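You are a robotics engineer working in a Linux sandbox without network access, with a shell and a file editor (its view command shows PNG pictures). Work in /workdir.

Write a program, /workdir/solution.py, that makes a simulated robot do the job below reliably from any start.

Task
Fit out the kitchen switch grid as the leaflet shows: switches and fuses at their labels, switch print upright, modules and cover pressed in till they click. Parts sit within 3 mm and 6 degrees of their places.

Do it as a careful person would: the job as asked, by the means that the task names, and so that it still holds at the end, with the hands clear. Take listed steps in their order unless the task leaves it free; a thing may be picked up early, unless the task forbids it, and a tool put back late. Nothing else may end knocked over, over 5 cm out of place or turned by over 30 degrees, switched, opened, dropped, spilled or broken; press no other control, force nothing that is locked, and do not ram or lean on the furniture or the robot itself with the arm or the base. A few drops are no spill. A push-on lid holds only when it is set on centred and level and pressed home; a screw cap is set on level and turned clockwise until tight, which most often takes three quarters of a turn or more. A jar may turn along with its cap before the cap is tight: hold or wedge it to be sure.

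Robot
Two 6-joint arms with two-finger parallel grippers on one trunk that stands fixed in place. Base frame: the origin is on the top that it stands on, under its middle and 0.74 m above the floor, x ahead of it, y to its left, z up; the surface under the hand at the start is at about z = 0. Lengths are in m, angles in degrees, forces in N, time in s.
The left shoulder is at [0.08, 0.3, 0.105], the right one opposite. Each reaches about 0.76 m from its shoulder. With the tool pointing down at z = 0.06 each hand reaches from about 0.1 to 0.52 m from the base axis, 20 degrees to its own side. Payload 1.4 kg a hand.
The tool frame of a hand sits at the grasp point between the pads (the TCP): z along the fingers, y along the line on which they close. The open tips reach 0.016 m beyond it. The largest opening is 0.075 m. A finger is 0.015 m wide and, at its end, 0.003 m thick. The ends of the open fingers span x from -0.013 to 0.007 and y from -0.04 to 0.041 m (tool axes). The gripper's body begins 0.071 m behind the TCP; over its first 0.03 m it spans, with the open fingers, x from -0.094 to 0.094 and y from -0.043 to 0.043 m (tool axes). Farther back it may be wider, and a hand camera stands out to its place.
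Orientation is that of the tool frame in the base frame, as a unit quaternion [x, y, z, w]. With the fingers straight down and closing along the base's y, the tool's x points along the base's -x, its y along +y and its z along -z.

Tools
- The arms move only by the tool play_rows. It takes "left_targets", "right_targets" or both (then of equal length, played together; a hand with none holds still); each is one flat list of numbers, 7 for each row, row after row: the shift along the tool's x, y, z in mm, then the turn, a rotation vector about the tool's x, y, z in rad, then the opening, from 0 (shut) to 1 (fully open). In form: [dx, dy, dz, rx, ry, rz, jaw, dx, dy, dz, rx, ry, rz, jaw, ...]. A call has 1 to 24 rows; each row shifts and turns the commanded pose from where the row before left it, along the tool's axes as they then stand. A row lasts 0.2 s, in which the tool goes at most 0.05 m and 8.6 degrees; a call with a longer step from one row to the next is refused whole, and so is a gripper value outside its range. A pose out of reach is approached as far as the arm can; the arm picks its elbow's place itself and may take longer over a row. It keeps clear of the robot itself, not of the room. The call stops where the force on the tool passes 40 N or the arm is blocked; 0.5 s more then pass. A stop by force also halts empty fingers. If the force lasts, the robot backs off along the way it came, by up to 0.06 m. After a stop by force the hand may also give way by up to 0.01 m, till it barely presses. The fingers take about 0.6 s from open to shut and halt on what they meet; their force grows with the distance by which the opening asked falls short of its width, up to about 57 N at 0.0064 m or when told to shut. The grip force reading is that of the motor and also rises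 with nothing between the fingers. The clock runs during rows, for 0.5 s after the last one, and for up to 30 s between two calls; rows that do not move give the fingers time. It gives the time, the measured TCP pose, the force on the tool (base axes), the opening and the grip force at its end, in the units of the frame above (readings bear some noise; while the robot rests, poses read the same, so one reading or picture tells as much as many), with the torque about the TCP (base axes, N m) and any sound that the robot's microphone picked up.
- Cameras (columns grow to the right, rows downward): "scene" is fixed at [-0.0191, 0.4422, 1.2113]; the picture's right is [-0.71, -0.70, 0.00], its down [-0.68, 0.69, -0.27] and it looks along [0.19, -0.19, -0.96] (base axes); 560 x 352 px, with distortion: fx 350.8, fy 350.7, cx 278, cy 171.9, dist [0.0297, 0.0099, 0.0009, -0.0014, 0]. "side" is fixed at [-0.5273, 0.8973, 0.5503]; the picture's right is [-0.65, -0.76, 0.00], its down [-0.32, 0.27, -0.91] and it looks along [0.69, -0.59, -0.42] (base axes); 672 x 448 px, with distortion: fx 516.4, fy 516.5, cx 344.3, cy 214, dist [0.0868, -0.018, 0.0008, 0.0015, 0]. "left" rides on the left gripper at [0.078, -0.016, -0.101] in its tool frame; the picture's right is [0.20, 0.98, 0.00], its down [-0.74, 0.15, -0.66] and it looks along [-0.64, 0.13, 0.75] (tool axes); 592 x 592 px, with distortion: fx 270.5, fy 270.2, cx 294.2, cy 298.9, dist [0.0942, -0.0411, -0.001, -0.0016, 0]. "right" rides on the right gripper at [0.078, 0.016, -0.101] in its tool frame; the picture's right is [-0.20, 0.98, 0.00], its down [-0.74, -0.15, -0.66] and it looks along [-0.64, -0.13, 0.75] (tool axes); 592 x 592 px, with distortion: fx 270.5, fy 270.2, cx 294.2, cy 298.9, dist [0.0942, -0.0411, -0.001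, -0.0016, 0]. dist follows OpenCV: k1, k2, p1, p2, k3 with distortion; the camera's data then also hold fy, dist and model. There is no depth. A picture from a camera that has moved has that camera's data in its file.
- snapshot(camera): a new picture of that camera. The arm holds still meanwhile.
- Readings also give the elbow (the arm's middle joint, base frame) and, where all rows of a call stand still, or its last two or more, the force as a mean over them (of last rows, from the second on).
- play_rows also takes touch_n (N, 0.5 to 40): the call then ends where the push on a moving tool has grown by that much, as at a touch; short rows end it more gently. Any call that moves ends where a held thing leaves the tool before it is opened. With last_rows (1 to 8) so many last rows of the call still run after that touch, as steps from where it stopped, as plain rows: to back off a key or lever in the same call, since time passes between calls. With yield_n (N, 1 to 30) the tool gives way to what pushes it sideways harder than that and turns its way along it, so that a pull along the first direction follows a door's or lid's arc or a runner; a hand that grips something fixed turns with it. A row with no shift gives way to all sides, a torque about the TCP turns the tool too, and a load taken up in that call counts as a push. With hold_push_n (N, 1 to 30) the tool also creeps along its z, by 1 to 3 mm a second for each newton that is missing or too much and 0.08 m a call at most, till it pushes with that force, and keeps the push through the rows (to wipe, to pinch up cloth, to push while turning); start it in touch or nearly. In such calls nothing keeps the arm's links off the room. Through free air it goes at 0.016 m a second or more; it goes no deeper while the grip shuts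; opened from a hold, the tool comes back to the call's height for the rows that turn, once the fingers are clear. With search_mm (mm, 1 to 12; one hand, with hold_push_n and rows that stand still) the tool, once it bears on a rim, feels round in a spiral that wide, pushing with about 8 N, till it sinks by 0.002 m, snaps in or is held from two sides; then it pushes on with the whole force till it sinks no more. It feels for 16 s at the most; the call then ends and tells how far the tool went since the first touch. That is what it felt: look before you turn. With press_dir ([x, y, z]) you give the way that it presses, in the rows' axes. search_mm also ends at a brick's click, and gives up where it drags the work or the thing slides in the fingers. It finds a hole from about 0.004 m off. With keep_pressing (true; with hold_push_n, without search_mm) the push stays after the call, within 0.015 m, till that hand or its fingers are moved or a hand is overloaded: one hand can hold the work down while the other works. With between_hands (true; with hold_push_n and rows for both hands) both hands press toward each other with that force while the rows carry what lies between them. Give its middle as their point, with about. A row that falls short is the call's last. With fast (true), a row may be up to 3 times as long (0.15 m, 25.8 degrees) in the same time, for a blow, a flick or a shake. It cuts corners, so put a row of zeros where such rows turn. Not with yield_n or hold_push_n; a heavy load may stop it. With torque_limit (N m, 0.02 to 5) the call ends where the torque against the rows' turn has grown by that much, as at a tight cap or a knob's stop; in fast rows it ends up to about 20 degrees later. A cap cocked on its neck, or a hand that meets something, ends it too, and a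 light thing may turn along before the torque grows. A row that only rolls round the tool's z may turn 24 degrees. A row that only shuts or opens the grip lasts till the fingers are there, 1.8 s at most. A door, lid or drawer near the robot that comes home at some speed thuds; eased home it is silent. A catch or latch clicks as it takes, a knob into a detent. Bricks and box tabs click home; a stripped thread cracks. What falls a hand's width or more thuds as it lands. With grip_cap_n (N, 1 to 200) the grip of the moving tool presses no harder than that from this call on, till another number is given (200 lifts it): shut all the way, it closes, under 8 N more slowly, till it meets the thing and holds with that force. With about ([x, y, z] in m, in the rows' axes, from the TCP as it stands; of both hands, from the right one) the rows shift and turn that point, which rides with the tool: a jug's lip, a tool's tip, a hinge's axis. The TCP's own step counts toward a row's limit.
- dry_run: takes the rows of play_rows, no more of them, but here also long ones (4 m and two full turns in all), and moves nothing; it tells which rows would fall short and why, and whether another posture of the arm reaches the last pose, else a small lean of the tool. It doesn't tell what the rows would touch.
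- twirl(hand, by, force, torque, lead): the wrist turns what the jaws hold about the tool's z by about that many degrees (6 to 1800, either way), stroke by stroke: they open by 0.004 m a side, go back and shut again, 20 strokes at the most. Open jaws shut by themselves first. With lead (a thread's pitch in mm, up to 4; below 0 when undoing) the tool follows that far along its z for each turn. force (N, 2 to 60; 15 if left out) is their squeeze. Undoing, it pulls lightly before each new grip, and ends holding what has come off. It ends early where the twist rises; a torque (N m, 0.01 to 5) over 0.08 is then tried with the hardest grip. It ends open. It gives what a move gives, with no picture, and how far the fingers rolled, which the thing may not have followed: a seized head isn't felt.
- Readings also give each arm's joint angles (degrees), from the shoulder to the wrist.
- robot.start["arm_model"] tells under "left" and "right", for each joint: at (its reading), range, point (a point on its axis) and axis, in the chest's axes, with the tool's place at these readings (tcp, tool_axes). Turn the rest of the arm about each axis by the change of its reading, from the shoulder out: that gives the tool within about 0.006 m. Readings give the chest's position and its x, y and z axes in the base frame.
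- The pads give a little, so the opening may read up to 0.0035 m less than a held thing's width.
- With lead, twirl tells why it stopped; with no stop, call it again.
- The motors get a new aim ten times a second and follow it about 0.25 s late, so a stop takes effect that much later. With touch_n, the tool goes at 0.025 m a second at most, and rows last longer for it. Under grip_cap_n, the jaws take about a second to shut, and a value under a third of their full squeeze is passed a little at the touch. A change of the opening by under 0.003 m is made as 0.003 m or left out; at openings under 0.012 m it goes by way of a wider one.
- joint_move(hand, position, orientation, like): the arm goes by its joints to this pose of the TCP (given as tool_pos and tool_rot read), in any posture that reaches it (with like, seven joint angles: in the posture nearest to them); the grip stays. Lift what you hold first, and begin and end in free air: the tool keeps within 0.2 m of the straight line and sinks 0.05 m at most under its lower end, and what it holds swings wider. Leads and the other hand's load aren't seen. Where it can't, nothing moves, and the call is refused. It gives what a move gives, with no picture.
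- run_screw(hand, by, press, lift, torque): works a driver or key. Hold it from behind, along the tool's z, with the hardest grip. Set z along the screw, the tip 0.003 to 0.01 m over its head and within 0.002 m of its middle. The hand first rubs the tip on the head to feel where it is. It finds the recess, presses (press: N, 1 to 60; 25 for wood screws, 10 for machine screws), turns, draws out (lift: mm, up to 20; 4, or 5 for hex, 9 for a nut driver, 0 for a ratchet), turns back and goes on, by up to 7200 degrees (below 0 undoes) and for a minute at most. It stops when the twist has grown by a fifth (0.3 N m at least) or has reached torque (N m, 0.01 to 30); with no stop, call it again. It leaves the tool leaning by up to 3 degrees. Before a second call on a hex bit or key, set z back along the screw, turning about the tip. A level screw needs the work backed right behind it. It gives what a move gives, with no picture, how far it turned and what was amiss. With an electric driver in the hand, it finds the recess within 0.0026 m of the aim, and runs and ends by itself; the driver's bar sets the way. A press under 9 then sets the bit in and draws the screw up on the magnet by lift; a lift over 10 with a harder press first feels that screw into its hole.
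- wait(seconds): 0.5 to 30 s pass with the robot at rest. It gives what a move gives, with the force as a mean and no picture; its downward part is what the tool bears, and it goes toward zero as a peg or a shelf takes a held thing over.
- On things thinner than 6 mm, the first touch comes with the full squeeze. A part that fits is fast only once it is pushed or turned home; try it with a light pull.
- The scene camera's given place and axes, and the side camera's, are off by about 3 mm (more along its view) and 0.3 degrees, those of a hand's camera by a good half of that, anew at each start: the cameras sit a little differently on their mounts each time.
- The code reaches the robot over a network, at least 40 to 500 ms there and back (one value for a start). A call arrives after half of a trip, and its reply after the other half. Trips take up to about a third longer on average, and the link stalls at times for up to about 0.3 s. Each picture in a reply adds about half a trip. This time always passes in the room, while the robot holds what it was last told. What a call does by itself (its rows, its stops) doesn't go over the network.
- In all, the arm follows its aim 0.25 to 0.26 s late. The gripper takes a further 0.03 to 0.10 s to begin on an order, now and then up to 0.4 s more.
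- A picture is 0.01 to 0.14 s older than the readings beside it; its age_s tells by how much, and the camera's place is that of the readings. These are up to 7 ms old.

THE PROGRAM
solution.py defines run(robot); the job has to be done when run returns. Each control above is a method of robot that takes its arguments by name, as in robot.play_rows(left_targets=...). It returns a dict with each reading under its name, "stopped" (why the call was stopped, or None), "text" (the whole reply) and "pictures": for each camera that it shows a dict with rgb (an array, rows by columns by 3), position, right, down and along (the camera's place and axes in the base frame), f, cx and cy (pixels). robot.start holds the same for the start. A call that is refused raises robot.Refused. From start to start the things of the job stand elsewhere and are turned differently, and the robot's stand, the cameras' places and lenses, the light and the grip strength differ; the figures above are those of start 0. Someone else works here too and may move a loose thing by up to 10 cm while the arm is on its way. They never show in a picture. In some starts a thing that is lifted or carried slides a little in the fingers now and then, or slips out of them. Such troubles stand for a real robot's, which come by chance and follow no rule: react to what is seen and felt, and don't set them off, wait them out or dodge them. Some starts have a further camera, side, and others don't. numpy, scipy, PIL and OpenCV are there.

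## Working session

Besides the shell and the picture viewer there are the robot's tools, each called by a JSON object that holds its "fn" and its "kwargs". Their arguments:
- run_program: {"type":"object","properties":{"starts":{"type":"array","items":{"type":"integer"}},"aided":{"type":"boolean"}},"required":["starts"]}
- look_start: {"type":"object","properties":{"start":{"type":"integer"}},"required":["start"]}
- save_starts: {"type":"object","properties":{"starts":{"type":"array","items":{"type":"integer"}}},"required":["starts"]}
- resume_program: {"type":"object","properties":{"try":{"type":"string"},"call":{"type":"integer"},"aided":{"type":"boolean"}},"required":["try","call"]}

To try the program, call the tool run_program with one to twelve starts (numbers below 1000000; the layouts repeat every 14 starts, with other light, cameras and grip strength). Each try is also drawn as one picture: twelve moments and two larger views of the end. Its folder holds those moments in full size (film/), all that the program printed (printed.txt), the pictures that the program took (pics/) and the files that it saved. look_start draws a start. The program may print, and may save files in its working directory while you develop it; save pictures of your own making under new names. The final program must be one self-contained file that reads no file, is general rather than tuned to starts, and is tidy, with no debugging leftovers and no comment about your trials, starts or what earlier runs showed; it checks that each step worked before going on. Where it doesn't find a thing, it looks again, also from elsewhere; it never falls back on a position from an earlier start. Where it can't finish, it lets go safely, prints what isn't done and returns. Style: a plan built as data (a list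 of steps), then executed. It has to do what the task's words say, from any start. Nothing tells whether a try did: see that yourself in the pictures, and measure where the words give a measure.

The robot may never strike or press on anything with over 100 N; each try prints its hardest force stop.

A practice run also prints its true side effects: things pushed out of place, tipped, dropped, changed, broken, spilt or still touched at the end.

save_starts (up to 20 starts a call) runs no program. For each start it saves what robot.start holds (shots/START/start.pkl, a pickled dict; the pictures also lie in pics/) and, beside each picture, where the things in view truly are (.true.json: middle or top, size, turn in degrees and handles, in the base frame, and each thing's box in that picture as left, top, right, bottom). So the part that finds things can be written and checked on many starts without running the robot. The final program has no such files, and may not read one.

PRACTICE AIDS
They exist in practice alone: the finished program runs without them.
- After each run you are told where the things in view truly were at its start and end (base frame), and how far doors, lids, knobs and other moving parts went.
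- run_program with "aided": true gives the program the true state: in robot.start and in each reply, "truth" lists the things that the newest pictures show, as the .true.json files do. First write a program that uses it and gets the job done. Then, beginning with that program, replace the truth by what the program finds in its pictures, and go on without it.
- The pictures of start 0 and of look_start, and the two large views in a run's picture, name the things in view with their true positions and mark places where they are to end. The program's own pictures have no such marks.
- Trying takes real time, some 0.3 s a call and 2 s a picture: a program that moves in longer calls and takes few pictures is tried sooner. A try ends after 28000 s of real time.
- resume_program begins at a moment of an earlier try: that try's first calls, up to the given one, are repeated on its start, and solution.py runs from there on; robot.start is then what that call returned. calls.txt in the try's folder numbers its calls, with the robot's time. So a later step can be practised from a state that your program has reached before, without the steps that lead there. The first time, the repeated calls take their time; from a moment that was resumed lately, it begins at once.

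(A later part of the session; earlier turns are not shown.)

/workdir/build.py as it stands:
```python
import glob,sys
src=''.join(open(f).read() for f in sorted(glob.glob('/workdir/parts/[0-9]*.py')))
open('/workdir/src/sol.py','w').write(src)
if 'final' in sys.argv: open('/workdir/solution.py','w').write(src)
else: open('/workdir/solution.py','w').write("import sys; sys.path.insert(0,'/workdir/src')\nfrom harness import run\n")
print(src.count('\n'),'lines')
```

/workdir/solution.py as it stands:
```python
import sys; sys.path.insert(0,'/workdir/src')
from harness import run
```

```bash
cd /workdir && cat parts/50_arm.py parts/60_eyes.py
```

```text
# ---------------------------------------------------------------- an arm

AXES = np.array([(0, 0, 1), (0, 1, 0), (0, 1, 0), (0, 1, 0), (1, 0, 0), (0, 0, 1)], float)
SQUARE = np.array([0, 0, 90, 90, 90, 0]) * DEG    # readings with upper arm upright, forearm level, tool down
STIFFNESS = np.array([80, 80, 80, 10, 10, 10.0])  # of the joints, N m a radian
FRICTION = np.array([0.25, 0.45, 0.45, 0.3, 0.3, 0.3]) * DEG
PLAY = np.array([0.15, 0, 0, 0, 0.05, 0.04]) * DEG  # of the joints that no weight holds to one side
WIDEST = 0.075
FINGERTIPS = np.array(ring(6, 40, 16)) * MM
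GRIPPER_BALLS = np.array([(-40, 35, -85, 42), (-40, -35, -85, 42), (-44, 0, -140, 42), (82, 0, -112, 34),
                          (20, 0, -105, 22), (-20, 0, -25, 30)]) * MM


def chain(axes, points, angles):
    """The motions of an arm's base and links when its joints are turned by these angles."""
    frames = [np.eye(4)]
    for axis, point, angle in zip(axes, points, angles):
        R = rot(axis * angle)
        frames.append(frames[-1] @ pose(R, point - R @ point))
    return frames


class Linkage:
    """An arm's geometry. Its angles q count from the square posture, about AXES."""

    def __init__(self, start, hand):
        model = start["arm_model"][hand]
        chest = pose(np.array(start["chest axes"]).T, start["chest position"])
        self.used = [k for k, axis in enumerate(model["axis"]) if any(axis)]
        axes = np.array(model["axis"])[self.used] @ chest[:3, :3].T
        axes /= np.linalg.norm(axes, axis=1, keepdims=True)
        points = move(chest, np.array(model["point"])[self.used])
        frames = chain(axes, points, SQUARE - np.array(model["at"])[self.used] * DEG)
        self.points = np.array([move(T, p) for T, p in zip(frames, points)])
        self.signs = np.sign([T[:3, :3] @ a @ b for T, a, b in zip(frames, axes, AXES)])
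        self.home = pose(np.diag([-1, 1, -1]), move(frames[-1] @ chest, model["tcp"]))
        self.low, self.high = np.sort(self.signs * (np.array(model["range"])[self.used].T * DEG - SQUARE), axis=0)
        self.base = self.points[0] * (1, 1, 0)
        self.wrist = np.array([self.points[5, 0], self.base[1], self.points[4, 2]])

    def angles(self, readings):
        return self.signs * (np.array(readings)[self.used] * DEG - SQUARE)

    def frames(self, q):
        return chain(AXES, self.points, q)

    def forward(self, q):
        return self.frames(q)[-1] @ self.home

    def screws(self, q):
        """The twist of the tool, about the base frame's origin, for a turn of each joint."""
        return np.array([adjoint(T) @ np.r_[skew(p) @ a, a] for T, p, a in zip(self.frames(q), self.points, AXES)]).T

    def torques(self, q, point, force):
        return np.r_[force, skew(point) @ force] @ self.screws(q)

    def weight(self, q):
        """Roughly what gravity loads each joint with."""
        frames, p = self.frames(q), self.points
        masses = ((0, p[0]), (1.2, (p[1] + p[2]) / 2), (1.0, (p[2] + p[3]) / 2), (0.45, p[4]), (0.4, p[5]),
                  (0.7, move(self.home, (0.005, 0, -0.1))))
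        loads = np.array([9.81 * m * np.r_[0, 0, -1, -y, x, 0]
                          for m, (x, y, _) in ((m, move(T, at)) for T, (m, at) in zip(frames[1:], masses))])
        return (np.cumsum(loads[::-1], 0)[::-1] * self.screws(q).T).sum(1)

    def inverse(self, T):
        """The angles, elbow up, for a pose of the tool; None beyond its reach."""
        motion = T @ inv(self.home)
        x, y, z = move(motion, self.wrist) - self.base
        yaw = np.arctan2(y, x)
        R = rot((0, 0, -yaw)) @ motion[:3, :3]
        pitch, side, roll = np.arctan2(R[0, 2], R[2, 2]), -np.arcsin(R[1, 2]), np.arctan2(R[1, 0], R[1, 1])
        shoulder, elbow, knuckle, wrist = ((p - self.base) @ (1, 0, 1j) for p in (*self.points[1:4], self.wrist))
        upper, fore = elbow - shoulder, knuckle - elbow
        span = np.hypot(x, y) + 1j * z - (wrist - knuckle) * np.exp(-1j * pitch) - shoulder
        cosine = (abs(span) ** 2 - abs(upper) ** 2 - abs(fore) ** 2) / (2 * abs(upper * fore))
        if abs(cosine) > 0.985:
            return None
        bend = np.arccos(cosine) - np.angle(upper / fore)
        lift = np.angle((upper + fore * np.exp(-1j * bend)) / span)
        return np.array([yaw, lift, bend, pitch - lift - bend, side, roll])

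    def rods(self, q):
        """The arm as rods: both ends and a radius each."""
        frames = self.frames(q)
        shoulder, elbow, knuckle = (move(frames[k], self.points[k]) for k in (1, 2, 3))
        tool = frames[-1] @ self.home
        return [(self.base, shoulder, 0.045), (shoulder, elbow, 0.04), (elbow, knuckle, 0.04),
                (knuckle, move(tool, (-0.044, 0, -0.1)), 0.05)]


class Arm:
    """Moves an arm whose soft joints trail their aim and truly stand somewhat off their readings."""

    def __init__(self, robot, hand):
        self.robot, self.hand = robot, hand
        self.links = Linkage(robot.start, hand)
        self.errors = np.zeros(24)    # six each: joints' offsets, their sag for each N m, the base's and the tool's pose
        self.lag = np.array([-FRICTION, FRICTION])
        self.jaw, self.heard, self.adrift, self.busy = 1.0, "", True, True
        self.outline = FINGERTIPS     # with the corners of what it holds, in the tool's frame
        self.parked = np.array([0.25 * np.sign(self.links.base[1]), -0.25, 0.1, -0.9, 0, 0])
        self.q = self.links.angles(robot.start[hand + "_joint angles"])
        self.read(robot.start)
        self.barred = []              # readings that the robot would not take
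        self.aim, self.goal, self.slack = self.motors, self.q, np.zeros(6)
        self.camera_as_read = inv(self.links.forward(self.motors)) @ camera_pose(robot.start["pictures"][hand])
        self.camera = self.camera_as_read

    def read(self, reply):
        """Takes the readings in; the tool's position refines the joint angles, which are rounded coarsely."""
        q = self.links.angles(reply[self.hand + "_joint angles"])
        place, screws = self.links.forward(q)[:3, 3], self.links.screws(q)
        J = screws[:3] - skew(place) @ screws[3:]
        self.take_up(q + J.T @ np.linalg.solve(J @ J.T + 0.01 * np.eye(3), reply[self.hand + "_tool_pos"] - place))
        self.opening = reply[self.hand + "_opening"]
        self.force = np.array(reply[self.hand + "_contact_force"])

    def take_up(self, motors):
        self.motors, self.q = motors, np.clip(self.q, motors - PLAY, motors + PLAY)

    def error_terms(self, q):
        """The twist of the tool, about the base frame's origin, that each of the errors makes."""
        screws = self.links.screws(q)
        return np.hstack([screws, screws * self.links.weight(q), adjoint(shift(*self.links.base)), adjoint(self.tool(q))])

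    def faults(self, q):
        """What the errors add to the joints' angles, before the arm and after it."""
        offsets, sag, base, tool = self.errors.reshape(4, 6)
        foot = shift(*self.links.base)
        return offsets + sag * self.links.weight(q), foot @ twist(base) @ inv(foot), twist(tool)

    def tool(self, q=None):
        """Where the tool truly is at these readings."""
        q = self.q if q is None else q
        angles, before, after = self.faults(q)
        return before @ self.links.forward(q + angles) @ after

    def solve(self, T):
        """The readings at which the tool truly is at T; None beyond its reach."""
        _, before, after = self.faults(self.q)
        q = self.links.inverse(inv(before) @ T @ inv(after))
        return None if q is None else q - self.faults(q - self.errors[:6])[0]

    def snap(self):
        picture = self.robot.snapshot(camera=self.hand)["pictures"][self.hand]
        q = self.links.inverse(camera_pose(picture) @ inv(self.camera_as_read))
        self.take_up(self.motors if q is None else q)
        view = View(picture, self.tool() @ self.camera, draw_fingers(self.opening).placed(inv(self.camera)))
        view.q = self.q
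        return view

    def play(self, aims, **options):
        """Sends the joints' aims as rows, as finely cut as rows must be."""
        rows, last = [], self.aim
        for aim in aims:
            distance, angle = apart(self.links.forward(last), self.links.forward(aim))
            count = int(max(distance / 0.035, angle / (6.5 * DEG), np.abs(aim - last).max() / (7 * DEG))) + 1
            poses = [self.links.forward(q) for q in np.linspace(last, aim, count + 1)]
            rows += [np.r_[untwist(inv(a) @ b) / (MM, MM, MM, 1, 1, 1), self.jaw] for a, b in zip(poses, poses[1:])]
            last = aim
        self.heard = ""
        for first in range(0, len(rows), 24):
            reply = self.robot.play_rows(**{self.hand + "_targets": np.ravel(rows[first:first + 24]).tolist()}, **options)
            self.read(reply)
            self.heard += str(reply.get("heard", ""))
            if reply["stopped"] or "out of reach" in reply["text"]:
                if not reply["stopped"]:
                    self.barred.append(last)
                self.aim, self.goal, self.slack, self.adrift = self.motors, self.q, np.zeros(6), True
                raise Trouble(reply["stopped"] or "the arm fell short")
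        self.aim = last

    def follow(self, path, push=None):
        """Goes through these readings, leading each joint by its friction; push adds torques to each step."""
        aims = []
        for q, torque in zip(path, np.zeros(len(path)) if push is None else push):
            self.slack = np.clip(self.slack + 3 * (q - self.goal), *self.lag)
            self.goal = q
            aims.append(np.clip(q + self.slack + torque / STIFFNESS, self.links.low, self.links.high))
        self.play(aims)

    def take_stock(self):
        """After a move in free air: learns how far each joint trailed, and goes on from where it is."""
        trailed = np.clip(self.aim - self.q, -4 * FRICTION, 4 * FRICTION)
        self.lag += 0.6 * (trailed - self.lag) * (self.lag == self.slack)
        self.lag = self.lag.mean(0) + np.outer((-0.5, 0.5), np.maximum(self.lag[1] - self.lag[0], FRICTION))
        self.goal, self.slack = self.q, trailed

    def line(self, T, step=0.012):
        """Readings along the straight way from the present goal to T."""
        start = self.tool(self.goal)
        distance, angle = apart(start, T)
        way = untwist(inv(start) @ T)
        path = [self.solve(start @ twist(way * s)) for s in np.linspace(0, 1, int(max(distance / step, angle / 0.1)) + 2)[1:]]
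        if any(q is None for q in path):
            raise Trouble("the way leads out of reach")
        return path

    def glide(self, T, step=0.012):
        path = self.line(T, step)
        self.follow(path + path[-1:])
        self.take_stock()

    def settle(self, T, point, within):
        """Creeps up to T until the given point of the tool is level with its place to within so much."""
        for _ in range(7):
            miss = move(self.tool(), point) - move(T, point)
            if np.linalg.norm(miss * (1, 1, 0.5)) < within and apart(self.tool(), T)[1] < 0.7 * DEG:
                return
            self.follow(self.line(T))
            self.take_stock()

    def set_jaws(self, opening):
        self.jaw = float(np.clip(opening / WIDEST, 0, 1))
        self.play([self.aim])

    def anchor(self):
        """Gives the robot an outright aim again, after a stop has left it unknown."""
        T = self.links.forward(self.goal)
        try:
            self.read(self.robot.joint_move(hand=self.hand, position=T[:3, 3].tolist(),
                                            orientation=Rotation.from_matrix(T[:3, :3]).as_quat().tolist()))
        except self.robot.Refused:
            return
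        self.aim, self.slack, self.adrift = self.goal, np.zeros(6), False


# ---------------------------------------------------------------- knowing where things are

UNMODELLED = spread(0.5, 0.5, 0.5, 0.2, 0.2, 0.2)    # of the tool's pose, beyond the joints' errors
ARM_DOUBT = np.r_[np.array([1, 1, 1, 2.2, 2.2, 2.2, 0, 0.12, 0.2, 0.4, 0.4, 0]) * DEG,
                  np.diag(spread(5, 5, 4, 0.6, 0.6, 0)) ** 0.5, np.diag(spread(1.2, 1.2, 1.5, 0.25, 0.25, 0.25)) ** 0.5]
GOOD_FIT = 0.3
CRUISE = 0.085                                       # what a travelling hand and its load stay above
GRID_PAINT = [
    ("black", np.array([((k - 2.5) * PITCH + dx, side * y, 0) for k in range(6) for dx in (-5, 5)
                        for side in (-1, 1) for y in (24, 34, 44)]) * MM),
    ("light", np.array([(side * x, y, 0) for side in (-1, 1) for x in (82, 96) for y in range(-60, 61, 15)]
                      + [(x, side * 62, 0) for side in (-1, 1) for x in range(-75, 76, 15)]) * MM),
    ("wood", np.array([(side * 112, y, -30) for side in (-1, 1) for y in range(-60, 61, 15)]
                      + [(x, side * 82, -30) for side in (-1, 1) for x in range(-75, 76, 15)]) * MM),
]


def paint_match(view, W):
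    """How well the least well matched of the empty grid's colours shows, with the grid at W."""
    shares = []
    for colour, points in GRID_PAINT:
        seen = move(inv(view.T) @ W, points)
        seen = seen[view.sees(seen) & ~hidden(points, move(inv(W), view.T[:3, 3]), GRID.shape.solids, -0.5 * MM)]
        shares.append(view.likeness(sample(view.image, view.pixels(seen)), colour).sum() / (len(seen) + 8) if len(seen) else 0)
    return min(shares)


def gap(points, a, b):
    """Distances of the points from the line between a and b."""
    along = np.clip((points - a) @ (b - a) / ((b - a) @ (b - a)), 0, 1)
    return np.linalg.norm(points - a - np.outer(along, b - a), axis=1)


class Bench:
    """The arms, the grid with what is fitted in it, and one filter for the arms' errors and the grid's pose."""

    def __init__(self, robot):
        self.robot = robot
        self.arms = [Arm(robot, hand) for hand in ("left", "right")]
        self.cov = np.diag(np.r_[ARM_DOUBT, ARM_DOUBT, 0.008, 0.008, 0.001, 0, 0, 3 * DEG] ** 2)
        self.grid, self.assembly = None, GRID.shape
        self.calibrated = []

    def other(self, arm):
        return self.arms[1 - self.arms.index(arm)]

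    def scene(self, picture=None):
        """A view of the fixed camera, with the robot's own parts as blockers."""
        view = View(picture or self.robot.snapshot(camera="scene")["pictures"]["scene"])
        rods = [(np.zeros(3), np.array([0, 0, 0.05]), 0.05), (np.zeros(3), np.array([0, 0, 0.9]), 0.025)]
        for arm in self.arms:
            rods += arm.links.rods(arm.q) + [(*move(arm.tool(), [(-0.03, y, -0.07), (0.03, 0, -0.08)]), 0.05)
                                             for y in (-0.03, 0.03)]
            rods.append((arm.links.base + (-0.01, -0.08, 0), arm.links.base + (-0.01, 0.08, 0), 0.045))
        view.blockers = [rod(*r) @ view.T for r in rods]
        return view

    def measure(self, arm, view, shape, W=None, doubt=0, good=GOOD_FIT, **search):
        """Fits a shape that is expected at W (None: the grid) and learns from it. Gives the pose as this
        arm sees it from here, or None."""
        own = slice(24 * self.arms.index(arm), 24 * self.arms.index(arm) + 24)
        H = np.zeros((6, len(self.cov)))
        if W is None:
            W, H[:, -6:] = self.grid, np.eye(6)
        H[:, own] = -adjoint(inv(W)) @ arm.error_terms(view.q)
        view.T = arm.tool(view.q) @ arm.camera
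        expected = inv(view.T) @ W
        cov = H @ self.cov @ H.T + doubt + carried(UNMODELLED, inv(W) @ arm.tool(view.q))
        fit = view.track(shape, expected, cov, **search)
        if fit.score < good:
            return None
        gain = self.cov @ H.T @ np.linalg.inv(cov)
        change = gain @ untwist(inv(expected) @ fit.T)
        self.cov -= gain @ (cov - np.linalg.inv(fit.info + np.linalg.inv(cov))) @ gain.T
        self.cov[own, own] += np.diag((0.01 * ARM_DOUBT) ** 2)
        for each, errors in zip(self.arms, change[:-6].reshape(2, 24)):
            each.errors = each.errors + errors
        self.grid = self.grid @ twist(change[-6:])
        view.T = arm.tool(view.q) @ arm.camera
        return view.T @ fit.T

    def allows(self, arm, q, spare=3 * DEG):
        """Whether the arm can take these readings with its gripper clear of the bench, the grid and the robot."""
        if q is None or (q < arm.links.low + spare).any() or (q > arm.links.high - spare).any():
            return False
        if any(np.abs(q - barred).max() < 5 * DEG for barred in arm.barred):
            return False
        balls, radii = move(arm.tool(q), GRIPPER_BALLS[:, :3]), GRIPPER_BALLS[:, 3]
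        other = self.other(arm)
        rods = arm.links.rods(q)[:2] + [(a, b, r + 0.03) for a, b, r in other.links.rods(other.parked)[:3]]
        rods += [(np.zeros(3), np.array([0, 0, 0.02]), 0.055), (np.zeros(3), np.array([0, 0, 0.9]), 0.035)]
        return ((self.room(balls[:-1], 0.022) > radii[:-1]).all()
                and all((gap(balls, a, b) > radii + r).all() for a, b, r in rods))

    def room(self, points, cover):
        """How far the points are from the bench and the grid, were both covered so high."""
        beyond = np.abs(move(inv(self.grid), points) + (0, 0, 1)) - (0.1, 0.07, 1 + cover)
        return np.minimum(points[:, 2] - cover, np.linalg.norm(np.maximum(beyond, 0), axis=1))

    def raised(self, arm, q):
        """Readings near q at which the hand and its load are at travelling height."""
        high = np.r_[q[0], arm.links.inverse(shift(*arm.links.base + (0.34, 0, 0.15)) @ turn(y=-8 * DEG) @ DOWN)[1:4],
                     q[4] / 2, q[5]]
        for candidate in np.linspace(q, high, 15):
            if move(arm.tool(candidate), arm.outline)[:, 2].min() > CRUISE - MM:
                break
        return candidate

    def lifted(self, arm, q):
        """Readings on the way straight up from q, to travelling height or as far as the arm can."""
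        T, path = arm.tool(q), [q]
        rise = CRUISE - move(T, arm.outline)[:, 2].min()
        for z in np.linspace(0, rise, int(rise / 0.015) + 2)[1:] if rise > 0 else ():
            q = arm.solve(shift(z=z) @ T)
            if not self.allows(arm, q, DEG):
                break
            path.append(q)
        return path

    def travel(self, arm, goal):
        """Up, over all that lies on the bench, and down to the given readings."""
        other = self.other(arm)
        if other.busy:
            self.park(other)
        arm.busy = True
        up, down = self.lifted(arm, arm.goal), self.lifted(arm, goal)[::-1]
        count = int(np.abs(down[0] - up[-1]).max() / (6 * DEG)) + 2
        over = [self.raised(arm, q) for q in np.linspace(up[-1], down[0], count)]
        arm.follow(up[1:] + over + down + [goal])
        if arm.adrift:
            arm.anchor()
        arm.take_stock()

    def park(self, arm):
        arm.busy, other = False, self.other(arm)
        busy, other.busy = other.busy, False
        self.travel(arm, arm.parked)
        arm.busy, other.busy = False, busy

    def viewpoint(self, arm, place, spin=0.0):
        """Readings at which the hand's camera has the place in view, with the hand spun about the upright."""
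        x, y = place[:2] - arm.links.base[:2]
        reach, bearing = np.hypot(x, y), np.arctan2(y, x)
        near = move(shift(*place), ring(0.03, 0.03, 0) + [(0, 0, 0)])
        blockers, best = draw_fingers(WIDEST).solids, (np.inf, None)
        for back, lean in itertools.product(np.arange(-0.09, 0.4, 0.03), (0, 12, 24, 36)):
            T = (shift(*arm.links.base) @ turn(z=bearing) @ shift(reach - back, 0, 0.125) @ turn(y=-lean * DEG)
                 @ turn(z=spin) @ DOWN)
            cost = abs(back) * 20 + lean / 20
            if cost < best[0] and T[0, 3] < 0.46 and self.allows(arm, arm.solve(T)):
                seen = move(inv(T @ arm.camera), near)
                blind = hidden(move(inv(T), near), arm.camera[:3, 3], blockers, 0)
                blind |= (np.abs(seen[:, :2]) > seen[:, 2:]).any(1)
                best = min(best, (cost + 3 * blind.sum(), arm.solve(T)), key=lambda option: option[0])
        return best

    def look(self, arm, place, spin=0.0):
        goal = self.viewpoint(arm, place, spin)[1]
        if goal is None:
            return None
        arm.jaw = 1.0
        self.travel(arm, goal)
        return arm.snap()

    def grid_hints(self, view):
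        """Poses that the grid may have in this view, the likeliest first."""
        thing = Thing("grid", GRID, "plain")
        poses = [match(view, thing, place, [shift(z=GRID_TOP * MM)], 0.7, 24)[0].W for _, place in spots(view, thing)[:6]]
        T = inv(view.T)
        poses = [view.T @ view.search(GRID.shape, T @ W, spread(8, 8, 0.1, 0.1, 0.1, 5), GRID_PAINT, (1.5, 1, 1, 1))
                 for W in poses]
        return sorted(poses, key=lambda W: -paint_match(view, W))

    def calibrate(self, arm):
        """Looks at the grid from several sides, which tells the joints' errors; the fingers tell the camera's seat."""
        seats, seen = [], 0
        for spin, aside in ((0, 0), (0, 0.06), (50, 0), (95, -0.02), (-50, 0), (-95, 0.02)):
            view = self.look(arm, move(self.grid, (aside, 0.02, 0)), spin * DEG)
            if view is None:
                continue
            fingers = draw_fingers(arm.opening)
            fingers.solids, view.blockers = [], []
            fit = view.track(fingers, inv(arm.camera_as_read), spread(3, 2, 3, 0.1, 0.1, 0.1), blurs=(4, 3, 2, 1.5, 1, 1))
            if fit.score > 0.4:
                seats.append(untwist(fit.T @ arm.camera_as_read))
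            view.blockers = draw_fingers(arm.opening).placed(fit.T)
            if seats:
                arm.camera = arm.camera_as_read @ inv(twist(np.median(seats, 0)))
            wide = dict(paint=GRID_PAINT, blurs=(8, 6, 4, 3, 2, 1.5, 1, 1), tries=800) if seen < 3 else {}
            seen += self.measure(arm, view, self.assembly, **wide) is not None
        if seen < 2 or not seats:
            raise Trouble("the grid does not show clearly")
        self.calibrated.append(arm)
```

```bash
cd /workdir && cat parts/65_finder.py parts/70_job.py
```

```text
# ---------------------------------------------------------------- finding the loose things

ON_BENCH = spread(3, 3, 1.2, 0.5, 0.5, 6)
FLIP = turn(z=np.pi)


def print_contrast(view, T):
    """How strongly a line of print shows on the raised half of the rocker of a switch at T."""
    x, y = np.meshgrid(np.linspace(-6, 6, 25), (1, 1.5, 5, 6, 7, 8, 11.5, 12))
    points = move(T, np.stack([x, y, 37.15 + 0.116 * y], -1) * MM)
    light = np.log(sample(view.image, view.pixels(points)).mean(-1) + 8)
    ground = light[[0, 1, 6, 7]].mean(0)
    return abs((light[2:6] - ground).mean()) + (light[2:6] - ground).std()


def upright(view, form, T):
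    """Of a switch's two poses that look alike but for the print, the one that the print tells."""
    return max((T, T @ FLIP), key=lambda T: print_contrast(view, T)) if form is SWITCH else T


class Finder(Bench):
    """Keeps the views that the hands have had of the bench, and finds things in them."""

    def __init__(self, robot):
        super().__init__(robot)
        self.views, self.main = [], None

    def find_grid(self):
        view = self.scene(self.robot.start["pictures"]["scene"])
        for W in self.grid_hints(view)[:3]:
            self.grid = W if np.sin(yaw_of(W)) < 0 else W @ FLIP
            self.main = min(self.arms, key=lambda arm: np.linalg.norm(arm.links.base - W[:3, 3]))
            self.calibrate(self.main)
            return

    def look(self, arm, place, spin=0.0):
        view = super().look(arm, place, spin)
        if view is not None:
            view.arm, view.place, view.spent, view.finds = arm, place, [], {}
            self.views.append(view)
        return view

    def inspect(self, place):
        """A view of the place from the arm that suits it best."""
        arm = min(self.arms, key=lambda arm: self.viewpoint(arm, place)[0] + 2 * (not arm.busy) + 2 * (arm not in self.calibrated))
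        if arm not in self.calibrated:
            self.calibrate(arm)
        return self.look(arm, place)

    def recognise(self, view, thing, place):
        """The thing's pose if this view shows it near the place."""
        shape, T = thing.form.shape, inv(view.T)
        finds = match(view, thing, place, [shift(z=thing.form.rest * MM)])[:3]
        poses = [upright(view, thing.form, T @ find.W) for find in finds if find.colour > 0.2]
        fits = [view.refine(shape, start, start, ON_BENCH + spread(0, 0, 6 * (thing.form is CARRIER) + 2, 1, 1, 0)) for start in poses]
        if not fits:
            return None
        best = max(fits, key=lambda fit: fit.score)
        log('recognise', view.n, thing.name, thing.colour, place, [round(float(f.colour), 2) for f in finds], [round(float(f.score), 2) for f in fits])
        if best.score < 0.4:
            return None
        W = view.T @ upright(view, thing.form, best.T)
        return shift(*W[:3, 3]) @ turn(z=yaw_of(W))

    def on_grid(self, place):
        return (np.abs(move(inv(self.grid), place)[:2]) < (0.1, 0.07)).all()

    def on_robot(self, place):
        return any(np.linalg.norm((place - foot)[:2]) < 0.05 for foot in [np.zeros(3)] + [arm.links.base for arm in self.arms])

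    def hints(self, view, thing):
        return [place for _, place in spots(view, thing) if not self.on_grid(place) and not self.on_robot(place)]

    def sightings(self, view, thing):
        """The poses at which the view shows such a thing and where it may still be, the most central first."""
        key = thing.name, thing.colour
        if key not in view.finds:
            view.T = view.arm.tool(view.q) @ view.arm.camera
            finds = [W for W in (self.recognise(view, thing, place) for place in self.hints(view, thing)[:6]) if W is not None]
            view.finds[key] = sorted(finds, key=lambda W: np.linalg.norm(W[:3, 3] - view.place))
        return [W for W in view.finds[key] if all(np.linalg.norm((W[:3, 3] - place)[:2]) > 0.02 for place in view.spent)]

    def forget(self, place):
        for view in self.views:
            view.spent.append(place)

    def places_to_look(self, thing):
        yield from self.hints(self.scene(), thing)[:2]
        sweep = [np.array([x, self.grid[1, 3] + y, 0.02]) for y in (-0.2, 0.2, -0.42, 0.42, 0) for x in (0.17, 0.38)]
        yield from sorted(sweep, key=lambda place: max([0] + [k for k, view in enumerate(self.views)
                                                              if np.linalg.norm((view.place - place)[:2]) < 0.1]))

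    def find(self, thing, lead=None):
        """The thing's pose in a new view from close by; lead is where to look first."""
        places = self.places_to_look(thing)
        fresh = None if lead is None else self.inspect(lead)
        for _ in range(30):
            view, W = next(((view, W) for view in self.views[::-1] for W in self.sightings(view, thing)), (None, None))
            if W is not None and view is fresh and np.linalg.norm((W[:3, 3] - view.place)[:2]) < 0.04:
                W = self.measure(view.arm, view, thing.form.shape, W, ON_BENCH)
                if W is not None:
                    return W
            place = next(places, None) if W is None else move(W, middle(thing.form.shape))
            if place is None:
                break
            if W is not None:
                self.forget(place)
            fresh = self.inspect(place)
        raise Trouble(f"the {thing.name} is not to be seen")

    def bare(self, place, size):
        """Whether the newest view that takes in the place shows only wood round it; None if there is none."""
        for view in self.views[::-1]:
            if np.linalg.norm((view.place - place)[:2]) < 0.2:
                flat, seen = view.plan(place * (1, 1, 0), size, 0.003)
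                if seen.mean() > 0.85:
                    return view.likeness(flat, "wood")[seen].mean() > 0.94
        return None


# ---------------------------------------------------------------- the job

Take = namedtuple("Take", "cost arm grip")
IN_HAND = spread(2.5, 0.5, 2.5, 0.7, 3, 0.7)    # of a held thing, about the fingertips
AT_TIPS = shift(z=TIP)
APPROACH = 0.032
FINGER_CORNERS = np.vstack(draw_fingers(MM).corners[:4])
U = (MM, MM, MM, DEG, DEG, DEG)


class Load:
    """A thing in a hand, and its pose in the tool's frame."""

    def __init__(self, thing, arm, held, width):
        self.thing, self.shape, self.arm, self.held, self.width = thing, thing.form.shape, arm, held, width

    def where(self):
        return self.arm.tool() @ self.held


class Job(Finder):
    def __init__(self, robot):
        super().__init__(robot)
        self.load, self.lead = None, None

    def strain(self, arm, W, grip):
        """How awkward it is for the arm to come down on a thing at W with this grip."""
        T = W @ grip.pose
        if T[2, 2] > -0.6:
            return NEVER
        fingers = FINGER_CORNERS + np.sign(FINGER_CORNERS) * (0, grip.width / 2 + 0.005, 0)
        q = arm.solve(T)
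        if (not self.allows(arm, q) or not self.allows(arm, arm.solve(shift(z=0.045) @ T))
                or self.room(move(T, fingers), 0).min() < 1.5 * MM):
            return NEVER
        reach = np.linalg.norm((T[:3, 3] - arm.links.base)[:2])
        return 8 * (1 + T[2, 2]) + 10 * max(reach - 0.35, 0) + 10 * max(abs(q[5]) - 105 * DEG, 0)

    def takes(self, thing, W, grips=None):
        takes = [Take(self.strain(arm, W, grip) + 0.5 * (not arm.busy) + 2 * (arm not in self.calibrated), arm, grip)
                 for arm in self.arms for grip in grips or thing.form.grips]
        return sorted((take for take in takes if take.cost < NEVER), key=lambda take: take.cost)

    def direct(self, thing, W, seats):
        """The best way to take the thing at W straight to one of its seats, or None."""
        takes = self.takes(thing, W, [grip for grip in thing.form.grips if grip.cost < NEVER])
        takes = [Take(cost + grip.cost + 2 * min(self.strain(arm, self.grid @ seat, grip) for seat in seats), arm, grip)
                 for cost, arm, grip in takes]
        return min((take for take in takes if take.cost < NEVER), key=lambda take: take.cost, default=None)

    def free_places(self, size):
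        """Bare places on the bench, those handiest for both arms first."""
        places = [np.array([x, y, 0]) for x in np.arange(0.16, 0.45, 0.04) for y in self.grid[1, 3] + np.arange(-0.4, 0.41, 0.04)]
        places.sort(key=lambda place: sum(abs(np.linalg.norm(place - arm.links.base) - 0.3) * (1 + (arm is self.main)) for arm in self.arms))
        chosen = []
        for place in places:
            if (np.abs(move(inv(self.grid), place)[:2]) > np.array([0.125, 0.095]) + size).any() \
                    and all(np.linalg.norm(place - other) > 0.07 for other in chosen) and self.bare(place, size):
                chosen.append(place)
                yield place

    def relay(self, thing, W, seats):
        """Sets the thing down where, and turned how, it can be taken to its seat."""
        takes = self.takes(thing, W)[:16]
        options = []
        for place, yaw in itertools.product(itertools.islice(self.free_places(0.045), 4), np.arange(8) * np.pi / 4):
            goal = shift(*place) @ turn(z=yaw)
            cost, take = min(((take.cost + self.strain(take.arm, goal, take.grip), take) for take in takes),
                             key=lambda option: option[0], default=(NEVER, None))
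            onward = self.direct(thing, goal, seats) if cost < NEVER else None
            if onward:
                options.append((cost + onward.cost, take, goal))
        if not options:
            raise Trouble(f"the {thing.name} is out of reach")
        cost, take, goal = min(options, key=lambda option: option[0])
        log('relay', cost, take.arm.hand, take.grip.lean, goal[:3, 3], yaw_of(goal) / DEG)
        self.inspect(goal[:3, 3])
        if not self.bare(goal[:3, 3], 0.045):
            raise Trouble("the place to set it down is taken")
        self.pick(thing, W, take)
        self.set_down(goal)

    def grasp(self, thing, W, take):
        """Closes the jaws on the thing where it stands."""
        _, arm, grip = take
        if arm not in self.calibrated:
            self.calibrate(arm)
        arm.jaw = (grip.width + 0.011) / WIDEST
        above = shift(z=APPROACH)
        self.travel(arm, arm.solve(above @ W @ grip.pose))
        for _ in range(3):
            W = self.measure(arm, arm.snap(), thing.form.shape, W, ON_BENCH, good=0.35)
            if W is None:
                raise Trouble(f"the {thing.name} is no longer where it was")
            distance, angle = apart(arm.tool(), above @ W @ grip.pose)
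            log('pick', distance, angle / DEG)
            if distance < 0.008 and angle < 6 * DEG:
                break
            arm.glide(above @ W @ grip.pose)
        arm.glide(shift(z=0.02) @ W @ grip.pose)
        arm.glide(shift(z=0.002) @ W @ grip.pose)
        arm.settle(W @ grip.pose, (0, 0, TIP), 1.2 * MM)
        off = untwist(inv(arm.tool() @ AT_TIPS) @ W @ grip.pose @ AT_TIPS) * (1, 0, 1, 0, 1, 0)
        self.forget(move(W, middle(thing.form.shape)))
        arm.set_jaws(0)
        arm.take_stock()
        log('opening', arm.opening, arm.force, off / U)
        if abs(arm.opening + 1.3 * MM - grip.width) > 2.5 * MM:
            raise Trouble(f"the jaws did not close on the {thing.name}")
        self.load = Load(thing, arm, AT_TIPS @ twist(off) @ inv(grip.pose @ AT_TIPS), grip.width)

    def pick(self, thing, W, take):
        self.grasp(thing, W, take)
        arm = take.arm
        arm.glide(shift(z=APPROACH) @ arm.tool())
        self.check_load()

    def check_load(self):
        """Looks how the load sits in the hand. Gives the view, with the load as a blocker."""
        load, arm = self.load, self.load.arm
        if arm.opening < load.width - 5 * MM:
            raise Trouble(f"the {load.thing.name} has slipped out")
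        view, expected = arm.snap(), inv(arm.camera) @ load.held
        fit = view.track(load.shape, expected, carried(IN_HAND, inv(load.held) @ AT_TIPS))
        log('in hand', round(fit.score, 2), untwist(inv(AT_TIPS) @ arm.camera @ fit.T @ inv(load.held) @ AT_TIPS) / U, arm.opening)
        load.held = arm.camera @ fit.T
        arm.outline = np.vstack([FINGERTIPS, move(load.held, np.vstack(load.shape.corners))])
        view.blockers += load.shape.placed(fit.T)
        return view

    def let_go(self, arm, wider=0.009):
        arm.set_jaws(arm.opening + wider)
        self.load, arm.outline = None, FINGERTIPS
        arm.take_stock()
        arm.glide(shift(z=APPROACH) @ arm.tool())

    def set_down(self, goal):
        load, arm = self.load, self.load.arm
        self.travel(arm, arm.solve(shift(z=0.015) @ goal @ inv(load.held)))
        self.check_load()
        home = goal @ inv(load.held)
        arm.settle(shift(z=0.005) @ home, load.held[:3, 3], 3 * MM)
        arm.follow(arm.line(shift(z=-0.003) @ home, 0.002))
        self.push(arm, 0, 2)
        log('set down', untwist(inv(goal) @ load.where()) / U, arm.force)
        arm.follow([arm.q] * 2)
        self.lead = goal[:3, 3]
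        self.let_go(arm)

    def push(self, arm, first, last):
        """Ramps a downward force on the fingertips up or down."""
        forces = np.linspace(first, last, int(abs(last - first) / (1.5 if last > first else 8)) + 2)[1:]
        tips = move(arm.tool(), (0, 0, TIP))
        arm.follow([arm.goal] * len(forces), [arm.links.torques(arm.goal, tips, np.array([0, 0, -force])) for force in forces])

    def press(self, arm, most):
        """Presses harder and harder until something clicks, and eases off. Tells whether it clicked."""
        force, clicked = 0, bool(arm.heard)
        while not clicked and force < most and arm.force[2] < 33:
            step = 5 if force else 10
            try:
                self.push(arm, force, force + step)
            except Trouble:
                return bool(arm.heard)
            force, clicked = force + step, bool(arm.heard)
            log('    press', force, arm.tool()[:3, 3] / MM, arm.force, arm.heard)
        self.push(arm, force, 0)
        return clicked or bool(arm.heard)

    def align(self, seat, height, within):
        """Brings the load so high over its seat, by sight. Gives the seat's pose as the arm sees it."""
        load, arm = self.load, self.load.arm
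        for k in range(6):
            grid = self.measure(arm, self.check_load(), self.assembly)
            if grid is None:
                raise Trouble("the grid does not show clearly")
            miss = untwist(inv(shift(z=height) @ grid @ seat) @ load.where())
            log('miss', miss / U)
            if np.abs(miss[:2]).max() < within and abs(miss[2]) < 3 * MM and np.abs(miss[3:]).max() < DEG:
                break
            goal = shift(z=height) @ grid @ seat @ inv(load.held)
            if miss[2] > 0.008:
                arm.glide(shift(z=0.003) @ goal)
            arm.settle(goal, load.held[:3, 3], 0.7 * within)
        return grid @ seat

    def best_seat(self, seats):
        load, arm = self.load, self.load.arm
        grip = Grip(inv(load.held), load.width, 0, 0)
        return min(seats, key=lambda seat: self.strain(arm, self.grid @ seat, grip))

    def insert(self, seat):
        load, arm, depth = self.load, self.load.arm, BODY * MM
        self.travel(arm, arm.solve(shift(z=depth + 0.02) @ self.grid @ seat @ inv(load.held)))
        for _ in range(3):
            W = self.align(seat, depth + 0.004, 0.7 * MM)
            for height in (0.008, 0):
                arm.follow(arm.line(shift(z=height) @ W @ inv(load.held), 0.0025))
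                log('   ', untwist(inv(W) @ load.where()) / U, arm.force, arm.heard)
            if (inv(W) @ load.where())[2, 3] < depth - 0.0075:
                clicked = self.press(arm, 30 if load.thing.form is not CARRIER else 20)
                log('   ', untwist(inv(W) @ load.where()) / U, arm.force, clicked)
                self.let_go(arm)
                return clicked
            arm.glide(shift(z=depth + 0.008) @ W @ inv(load.held))
        raise Trouble(f"the {load.thing.name} does not go in")

    def proud(self, arm, thing, seat):
        """How far the thing is seen to stand out of its seat; None if it is not in its slot."""
        view, shape = arm.snap(), thing.form.shape
        fingers = view.blockers
        view.blockers = fingers + shape.placed(inv(view.T) @ self.grid @ seat)
        grid = self.measure(arm, view, self.assembly)
        if grid is None:
            return None
        view.blockers = fingers + self.assembly.placed(inv(view.T) @ grid)
        T = inv(view.T) @ grid @ seat
        fit = view.track(shape, T @ shift(z=0.002), spread(0.4, 0.4, 4, 1, 1, 0.7))
        log('seated', round(fit.score, 2), untwist(inv(T) @ fit.T) / U)
        return (inv(T) @ fit.T)[2, 3] if fit.score > 0.4 else None

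    def fetch(self, thing, seats):
        """Gets the thing into a hand that can take it to one of its seats."""
        while self.load is None:
            lead, self.lead = self.lead, None
            W = self.find(thing, lead)
            self.lead = W[:3, 3]
            take = self.direct(thing, W, seats)
            log(thing.name, W[:3, 3], yaw_of(W) / DEG, take and (take.arm.hand, take.cost, take.grip.lean))
            if take is None or take.cost > 12:
                self.relay(thing, W, seats)
            else:
                self.pick(thing, W, take)

    def fit(self, thing, seats):
        self.fetch(thing, seats)
        arm, seat = self.load.arm, self.best_seat(seats)
        clicked = self.insert(seat)
        self.proud(arm, thing, seat)
        self.assembly, self.lead = self.assembly.plus(thing.form.shape, seat), None

    def lay(self, thing, seats):
        self.fetch(thing, [shift(z=0.027 - seat[2, 3]) @ seat for seat in seats])
        load, arm = self.load, self.load.arm
        seat = self.best_seat([shift(z=0.027 - seat[2, 3]) @ seat for seat in seats])
        self.travel(arm, arm.solve(shift(z=0.015) @ self.grid @ seat @ inv(load.held)))
        W = self.align(seat, 0, 0.5 * MM)
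        self.let_go(arm, 0.006)
        seat = shift(z=seats[0][2, 3] - seat[2, 3]) @ seat
        view = arm.snap()
        grid = self.measure(arm, view, self.assembly)
        W = self.measure(arm, view, thing.form.shape, grid @ seat @ shift(z=0.002), spread(2, 2, 4, 3, 2, 1))
        log('lies', untwist(inv(grid @ seat) @ W) / U)
        self.assembly, self.lead = self.assembly.plus(thing.form.shape, seat, 0.3), None
        arm.set_jaws(0)
        top = move(grid @ seat, (0, 0, bounds(thing.form.shape)[1][2]))
        home = shift(*top) @ pose(arm.tool()[:3, :3]) @ inv(AT_TIPS)
        arm.glide(shift(z=0.025) @ home)
        arm.settle(shift(z=0.02) @ home, (0, 0, TIP), 1.5 * MM)
        arm.follow(arm.line(home, 0.004))
        log('touch', untwist(inv(home) @ arm.tool()) / U, arm.force, arm.heard)
        log('clicked', self.press(arm, 30 if thing.form is COVER else 15), untwist(inv(home) @ arm.tool()) / U)
        arm.glide(shift(z=0.04) @ home)
        arm.set_jaws(WIDEST)
        self.measure(arm, arm.snap(), self.assembly)

    def recover(self):
        """After a trouble: notes a lost load and brings an empty hand clear."""
        for arm in self.arms:
            if self.load and self.load.arm is arm and arm.opening < self.load.width - 5 * MM:
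                self.lead, self.load = self.load.where()[:3, 3] * (1, 1, 0), None
            if arm.busy and not (self.load and self.load.arm is arm):
                self.let_go(arm)

    def do(self, step, *args):
        for _ in range(4):
            try:
                step(self, *args)
                return True
            except Trouble as trouble:
                log('TROUBLE', trouble)
                self.recover()
        return False

    def finish(self):
        for arm in self.arms:
            if arm.busy:
                self.park(arm)


def slot(column, row, z):
    return shift((column - 2.5) * PITCH * MM, row * ROW * MM, z * MM)


SWITCHES = [("oven", "red"), ("hob", "black"), ("hood", "grey"), ("microwave", "yellow"), ("fridge", "green"), ("washer", "blue")]
PLAN = [(Job.find_grid,)]
PLAN += [(Job.fit, Thing(f"{name} switch", SWITCH, colour), [slot(k, 1, -BODY)]) for k, (name, colour) in enumerate(SWITCHES)]
PLAN += [(Job.fit, Thing("fuse module", HOLDER, "white"), [slot(k, -1, -BODY) @ turn(z=a) for a in (0, np.pi)]) for k in range(6)]
PLAN += [(Job.fit, Thing("fuse carrier", CARRIER, colour), [slot(k, -1, HEAD - BODY - STEM) @ turn(z=a) for a in (0, np.pi)])
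         for k, colour in enumerate(("brown", "red", "red", "brown", "black", "brown"))]
PLAN += [(Job.lay, Thing("locking frame", FRAME, "black"), [shift(z=(FLANGE - BODY) * MM) @ turn(z=a) for a in (0, np.pi)]),
         (Job.lay, Thing("cover", COVER, "white"), [shift(z=(FLANGE - BODY + 4) * MM) @ turn(z=a) for a in (0, np.pi)])]


def log(*a):
    pass
```

```bash
cd /workdir && python build.py && ls runs
```

```text
1435 lines
002_start3
003_start0
004_start0
005_start0
006_start0
007_start0
008_start0
009_start0
010_start0
```

{"fn": "run_program", "kwargs": {"starts": [0,4]}}

```text
start 0: the program ran to its end; ended at 710 s after 416 calls; force stops 0; side effects: none; picture: runs/011_start0/film.png
truly, at the start (base frame, m): thirteen amp fuse carrier middle [0.137, -0.158, 0.023], turned 155.0 degrees; three amp fuse carrier middle [0.12, -0.086, 0.023], turned 155.0 degrees; three amp fuse carrier middle [0.179, -0.178, 0.023], turned 155.0 degrees; thirteen amp fuse carrier middle [0.204, -0.125, 0.023], turned 155.0 degrees; five amp fuse carrier middle [0.162, -0.106, 0.023], turned 155.0 degrees; thirteen amp fuse carrier middle [0.096, -0.139, 0.023], turned 155.0 degrees; locking frame middle [0.435, 0.607, 0.018], turned -96.0 degrees; oven switch module middle [0.404, 0.425, 0.019], turned -103.0 degrees; hob switch module middle [0.126, 0.485, 0.019], turned -70.0 degrees; hood switch module middle [0.313, 0.568, 0.019], turned -93.0 degrees; microwave switch module middle [0.239, 0.651, 0.019], turned -51.0 degrees; fridge switch module middle [0.109, 0.542, 0.019], turned -113.0 degrees; washer switch module middle [0.317, 0.462, 0.019], turned -87.0 degrees; fuse module middle [0.119, 0.2, 0.017], turned -62.0 degrees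; fuse module middle [0.156, 0.06, 0.017], turned -78.0 degrees; fuse module middle [0.09, 0.076, 0.017], turned -81.0 degrees
truly, at the end (base frame, m): thirteen amp fuse carrier middle [0.137, -0.158, 0.023], turned 155.0 degrees; three amp fuse carrier middle [0.12, -0.086, 0.023], turned 155.0 degrees; three amp fuse carrier middle [0.179, -0.178, 0.023], turned 155.0 degrees; thirteen amp fuse carrier middle [0.204, -0.125, 0.023], turned 155.0 degrees; five amp fuse carrier middle [0.162, -0.106, 0.023], turned 155.0 degrees; thirteen amp fuse carrier middle [0.096, -0.139, 0.023], turned 155.0 degrees; locking frame middle [0.435, 0.607, 0.018], turned -96.0 degrees; oven switch module middle [0.299, 0.365, 0.044], turned -90.0 degrees; hob switch module middle [0.299, 0.339, 0.044], turned -90.0 degrees; hood switch module middle [0.313, 0.568, 0.019], turned -93.0 degrees; microwave switch module middle [0.299, 0.287, 0.044], turned -90.0 degrees; fridge switch module middle [0.299, 0.261, 0.044], turned -90.0 degrees; washer switch module middle [0.299, 0.235, 0.044], turned -90.0 degrees; fuse module middle [0.119, 0.2, 0.017], turned -62.0 degrees; fuse module middle [0.231, 0.313, 0.042], turned 90.0 degrees; fuse module middle [0.231, 0.287, 0.042], turned 90.0 degrees

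start 4: the program ran to its end; ended at 851 s after 522 calls; force stops 0; side effects: none; picture: runs/011_start4/film.png
truly, at the start (base frame, m): thirteen amp fuse carrier middle [0.185, -0.646, 0.023], turned -147.0 degrees; three amp fuse carrier middle [0.114, -0.622, 0.023], turned -147.0 degrees; three amp fuse carrier middle [0.223, -0.621, 0.023], turned -147.0 degrees; thirteen amp fuse carrier middle [0.192, -0.572, 0.023], turned -147.0 degrees; five amp fuse carrier middle [0.153, -0.597, 0.023], turned -147.0 degrees; thirteen amp fuse carrier middle [0.146, -0.671, 0.023], turned -147.0 degrees; locking frame middle [0.407, 0.097, 0.018], turned -92.0 degrees; oven switch module middle [0.279, 0.056, 0.019], turned -93.0 degrees; hob switch module middle [0.12, -0.055, 0.019], turned -124.0 degrees; hood switch module middle [0.275, 0.124, 0.019], turned -89.0 degrees; microwave switch module middle [0.194, 0.115, 0.019], turned -74.0 degrees; fridge switch module middle [0.216, 0.0, 0.019], turned -72.0 degrees; washer switch module middle [0.407, -0.089, 0.019], turned -118.0 degrees; fuse module middle [0.143, -0.353, 0.017], turned -79.0 degrees; fuse module middle [0.107, -0.436, 0.017], turned -63.0 degrees; fuse module middle [0.085, -0.496, 0.017], turned -118.0 degrees
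truly, at the end (base frame, m): thirteen amp fuse carrier middle [0.185, -0.646, 0.023], turned -147.0 degrees; three amp fuse carrier middle [0.114, -0.622, 0.023], turned -147.0 degrees; three amp fuse carrier middle [0.223, -0.621, 0.023], turned -147.0 degrees; thirteen amp fuse carrier middle [0.192, -0.572, 0.023], turned -147.0 degrees; five amp fuse carrier middle [0.153, -0.597, 0.023], turned -147.0 degrees; thirteen amp fuse carrier middle [0.146, -0.671, 0.023], turned -147.0 degrees; locking frame middle [0.407, 0.097, 0.018], turned -92.0 degrees; oven switch module middle [0.299, -0.135, 0.044], turned -90.0 degrees; hob switch module middle [0.299, -0.161, 0.044], turned -90.0 degrees; hood switch module middle [0.275, 0.124, 0.019], turned -89.0 degrees; microwave switch module middle [0.299, -0.213, 0.044], turned -90.0 degrees; fridge switch module middle [0.299, -0.239, 0.044], turned -90.0 degrees; washer switch module middle [0.299, -0.265, 0.044], turned -91.0 degrees; fuse module middle [0.143, -0.353, 0.017], turned -79.0 degrees; fuse module middle [0.231, -0.213, 0.041], turned 90.0 degrees; fuse module middle [0.231, -0.187, 0.042], turned 90.0 degrees
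```

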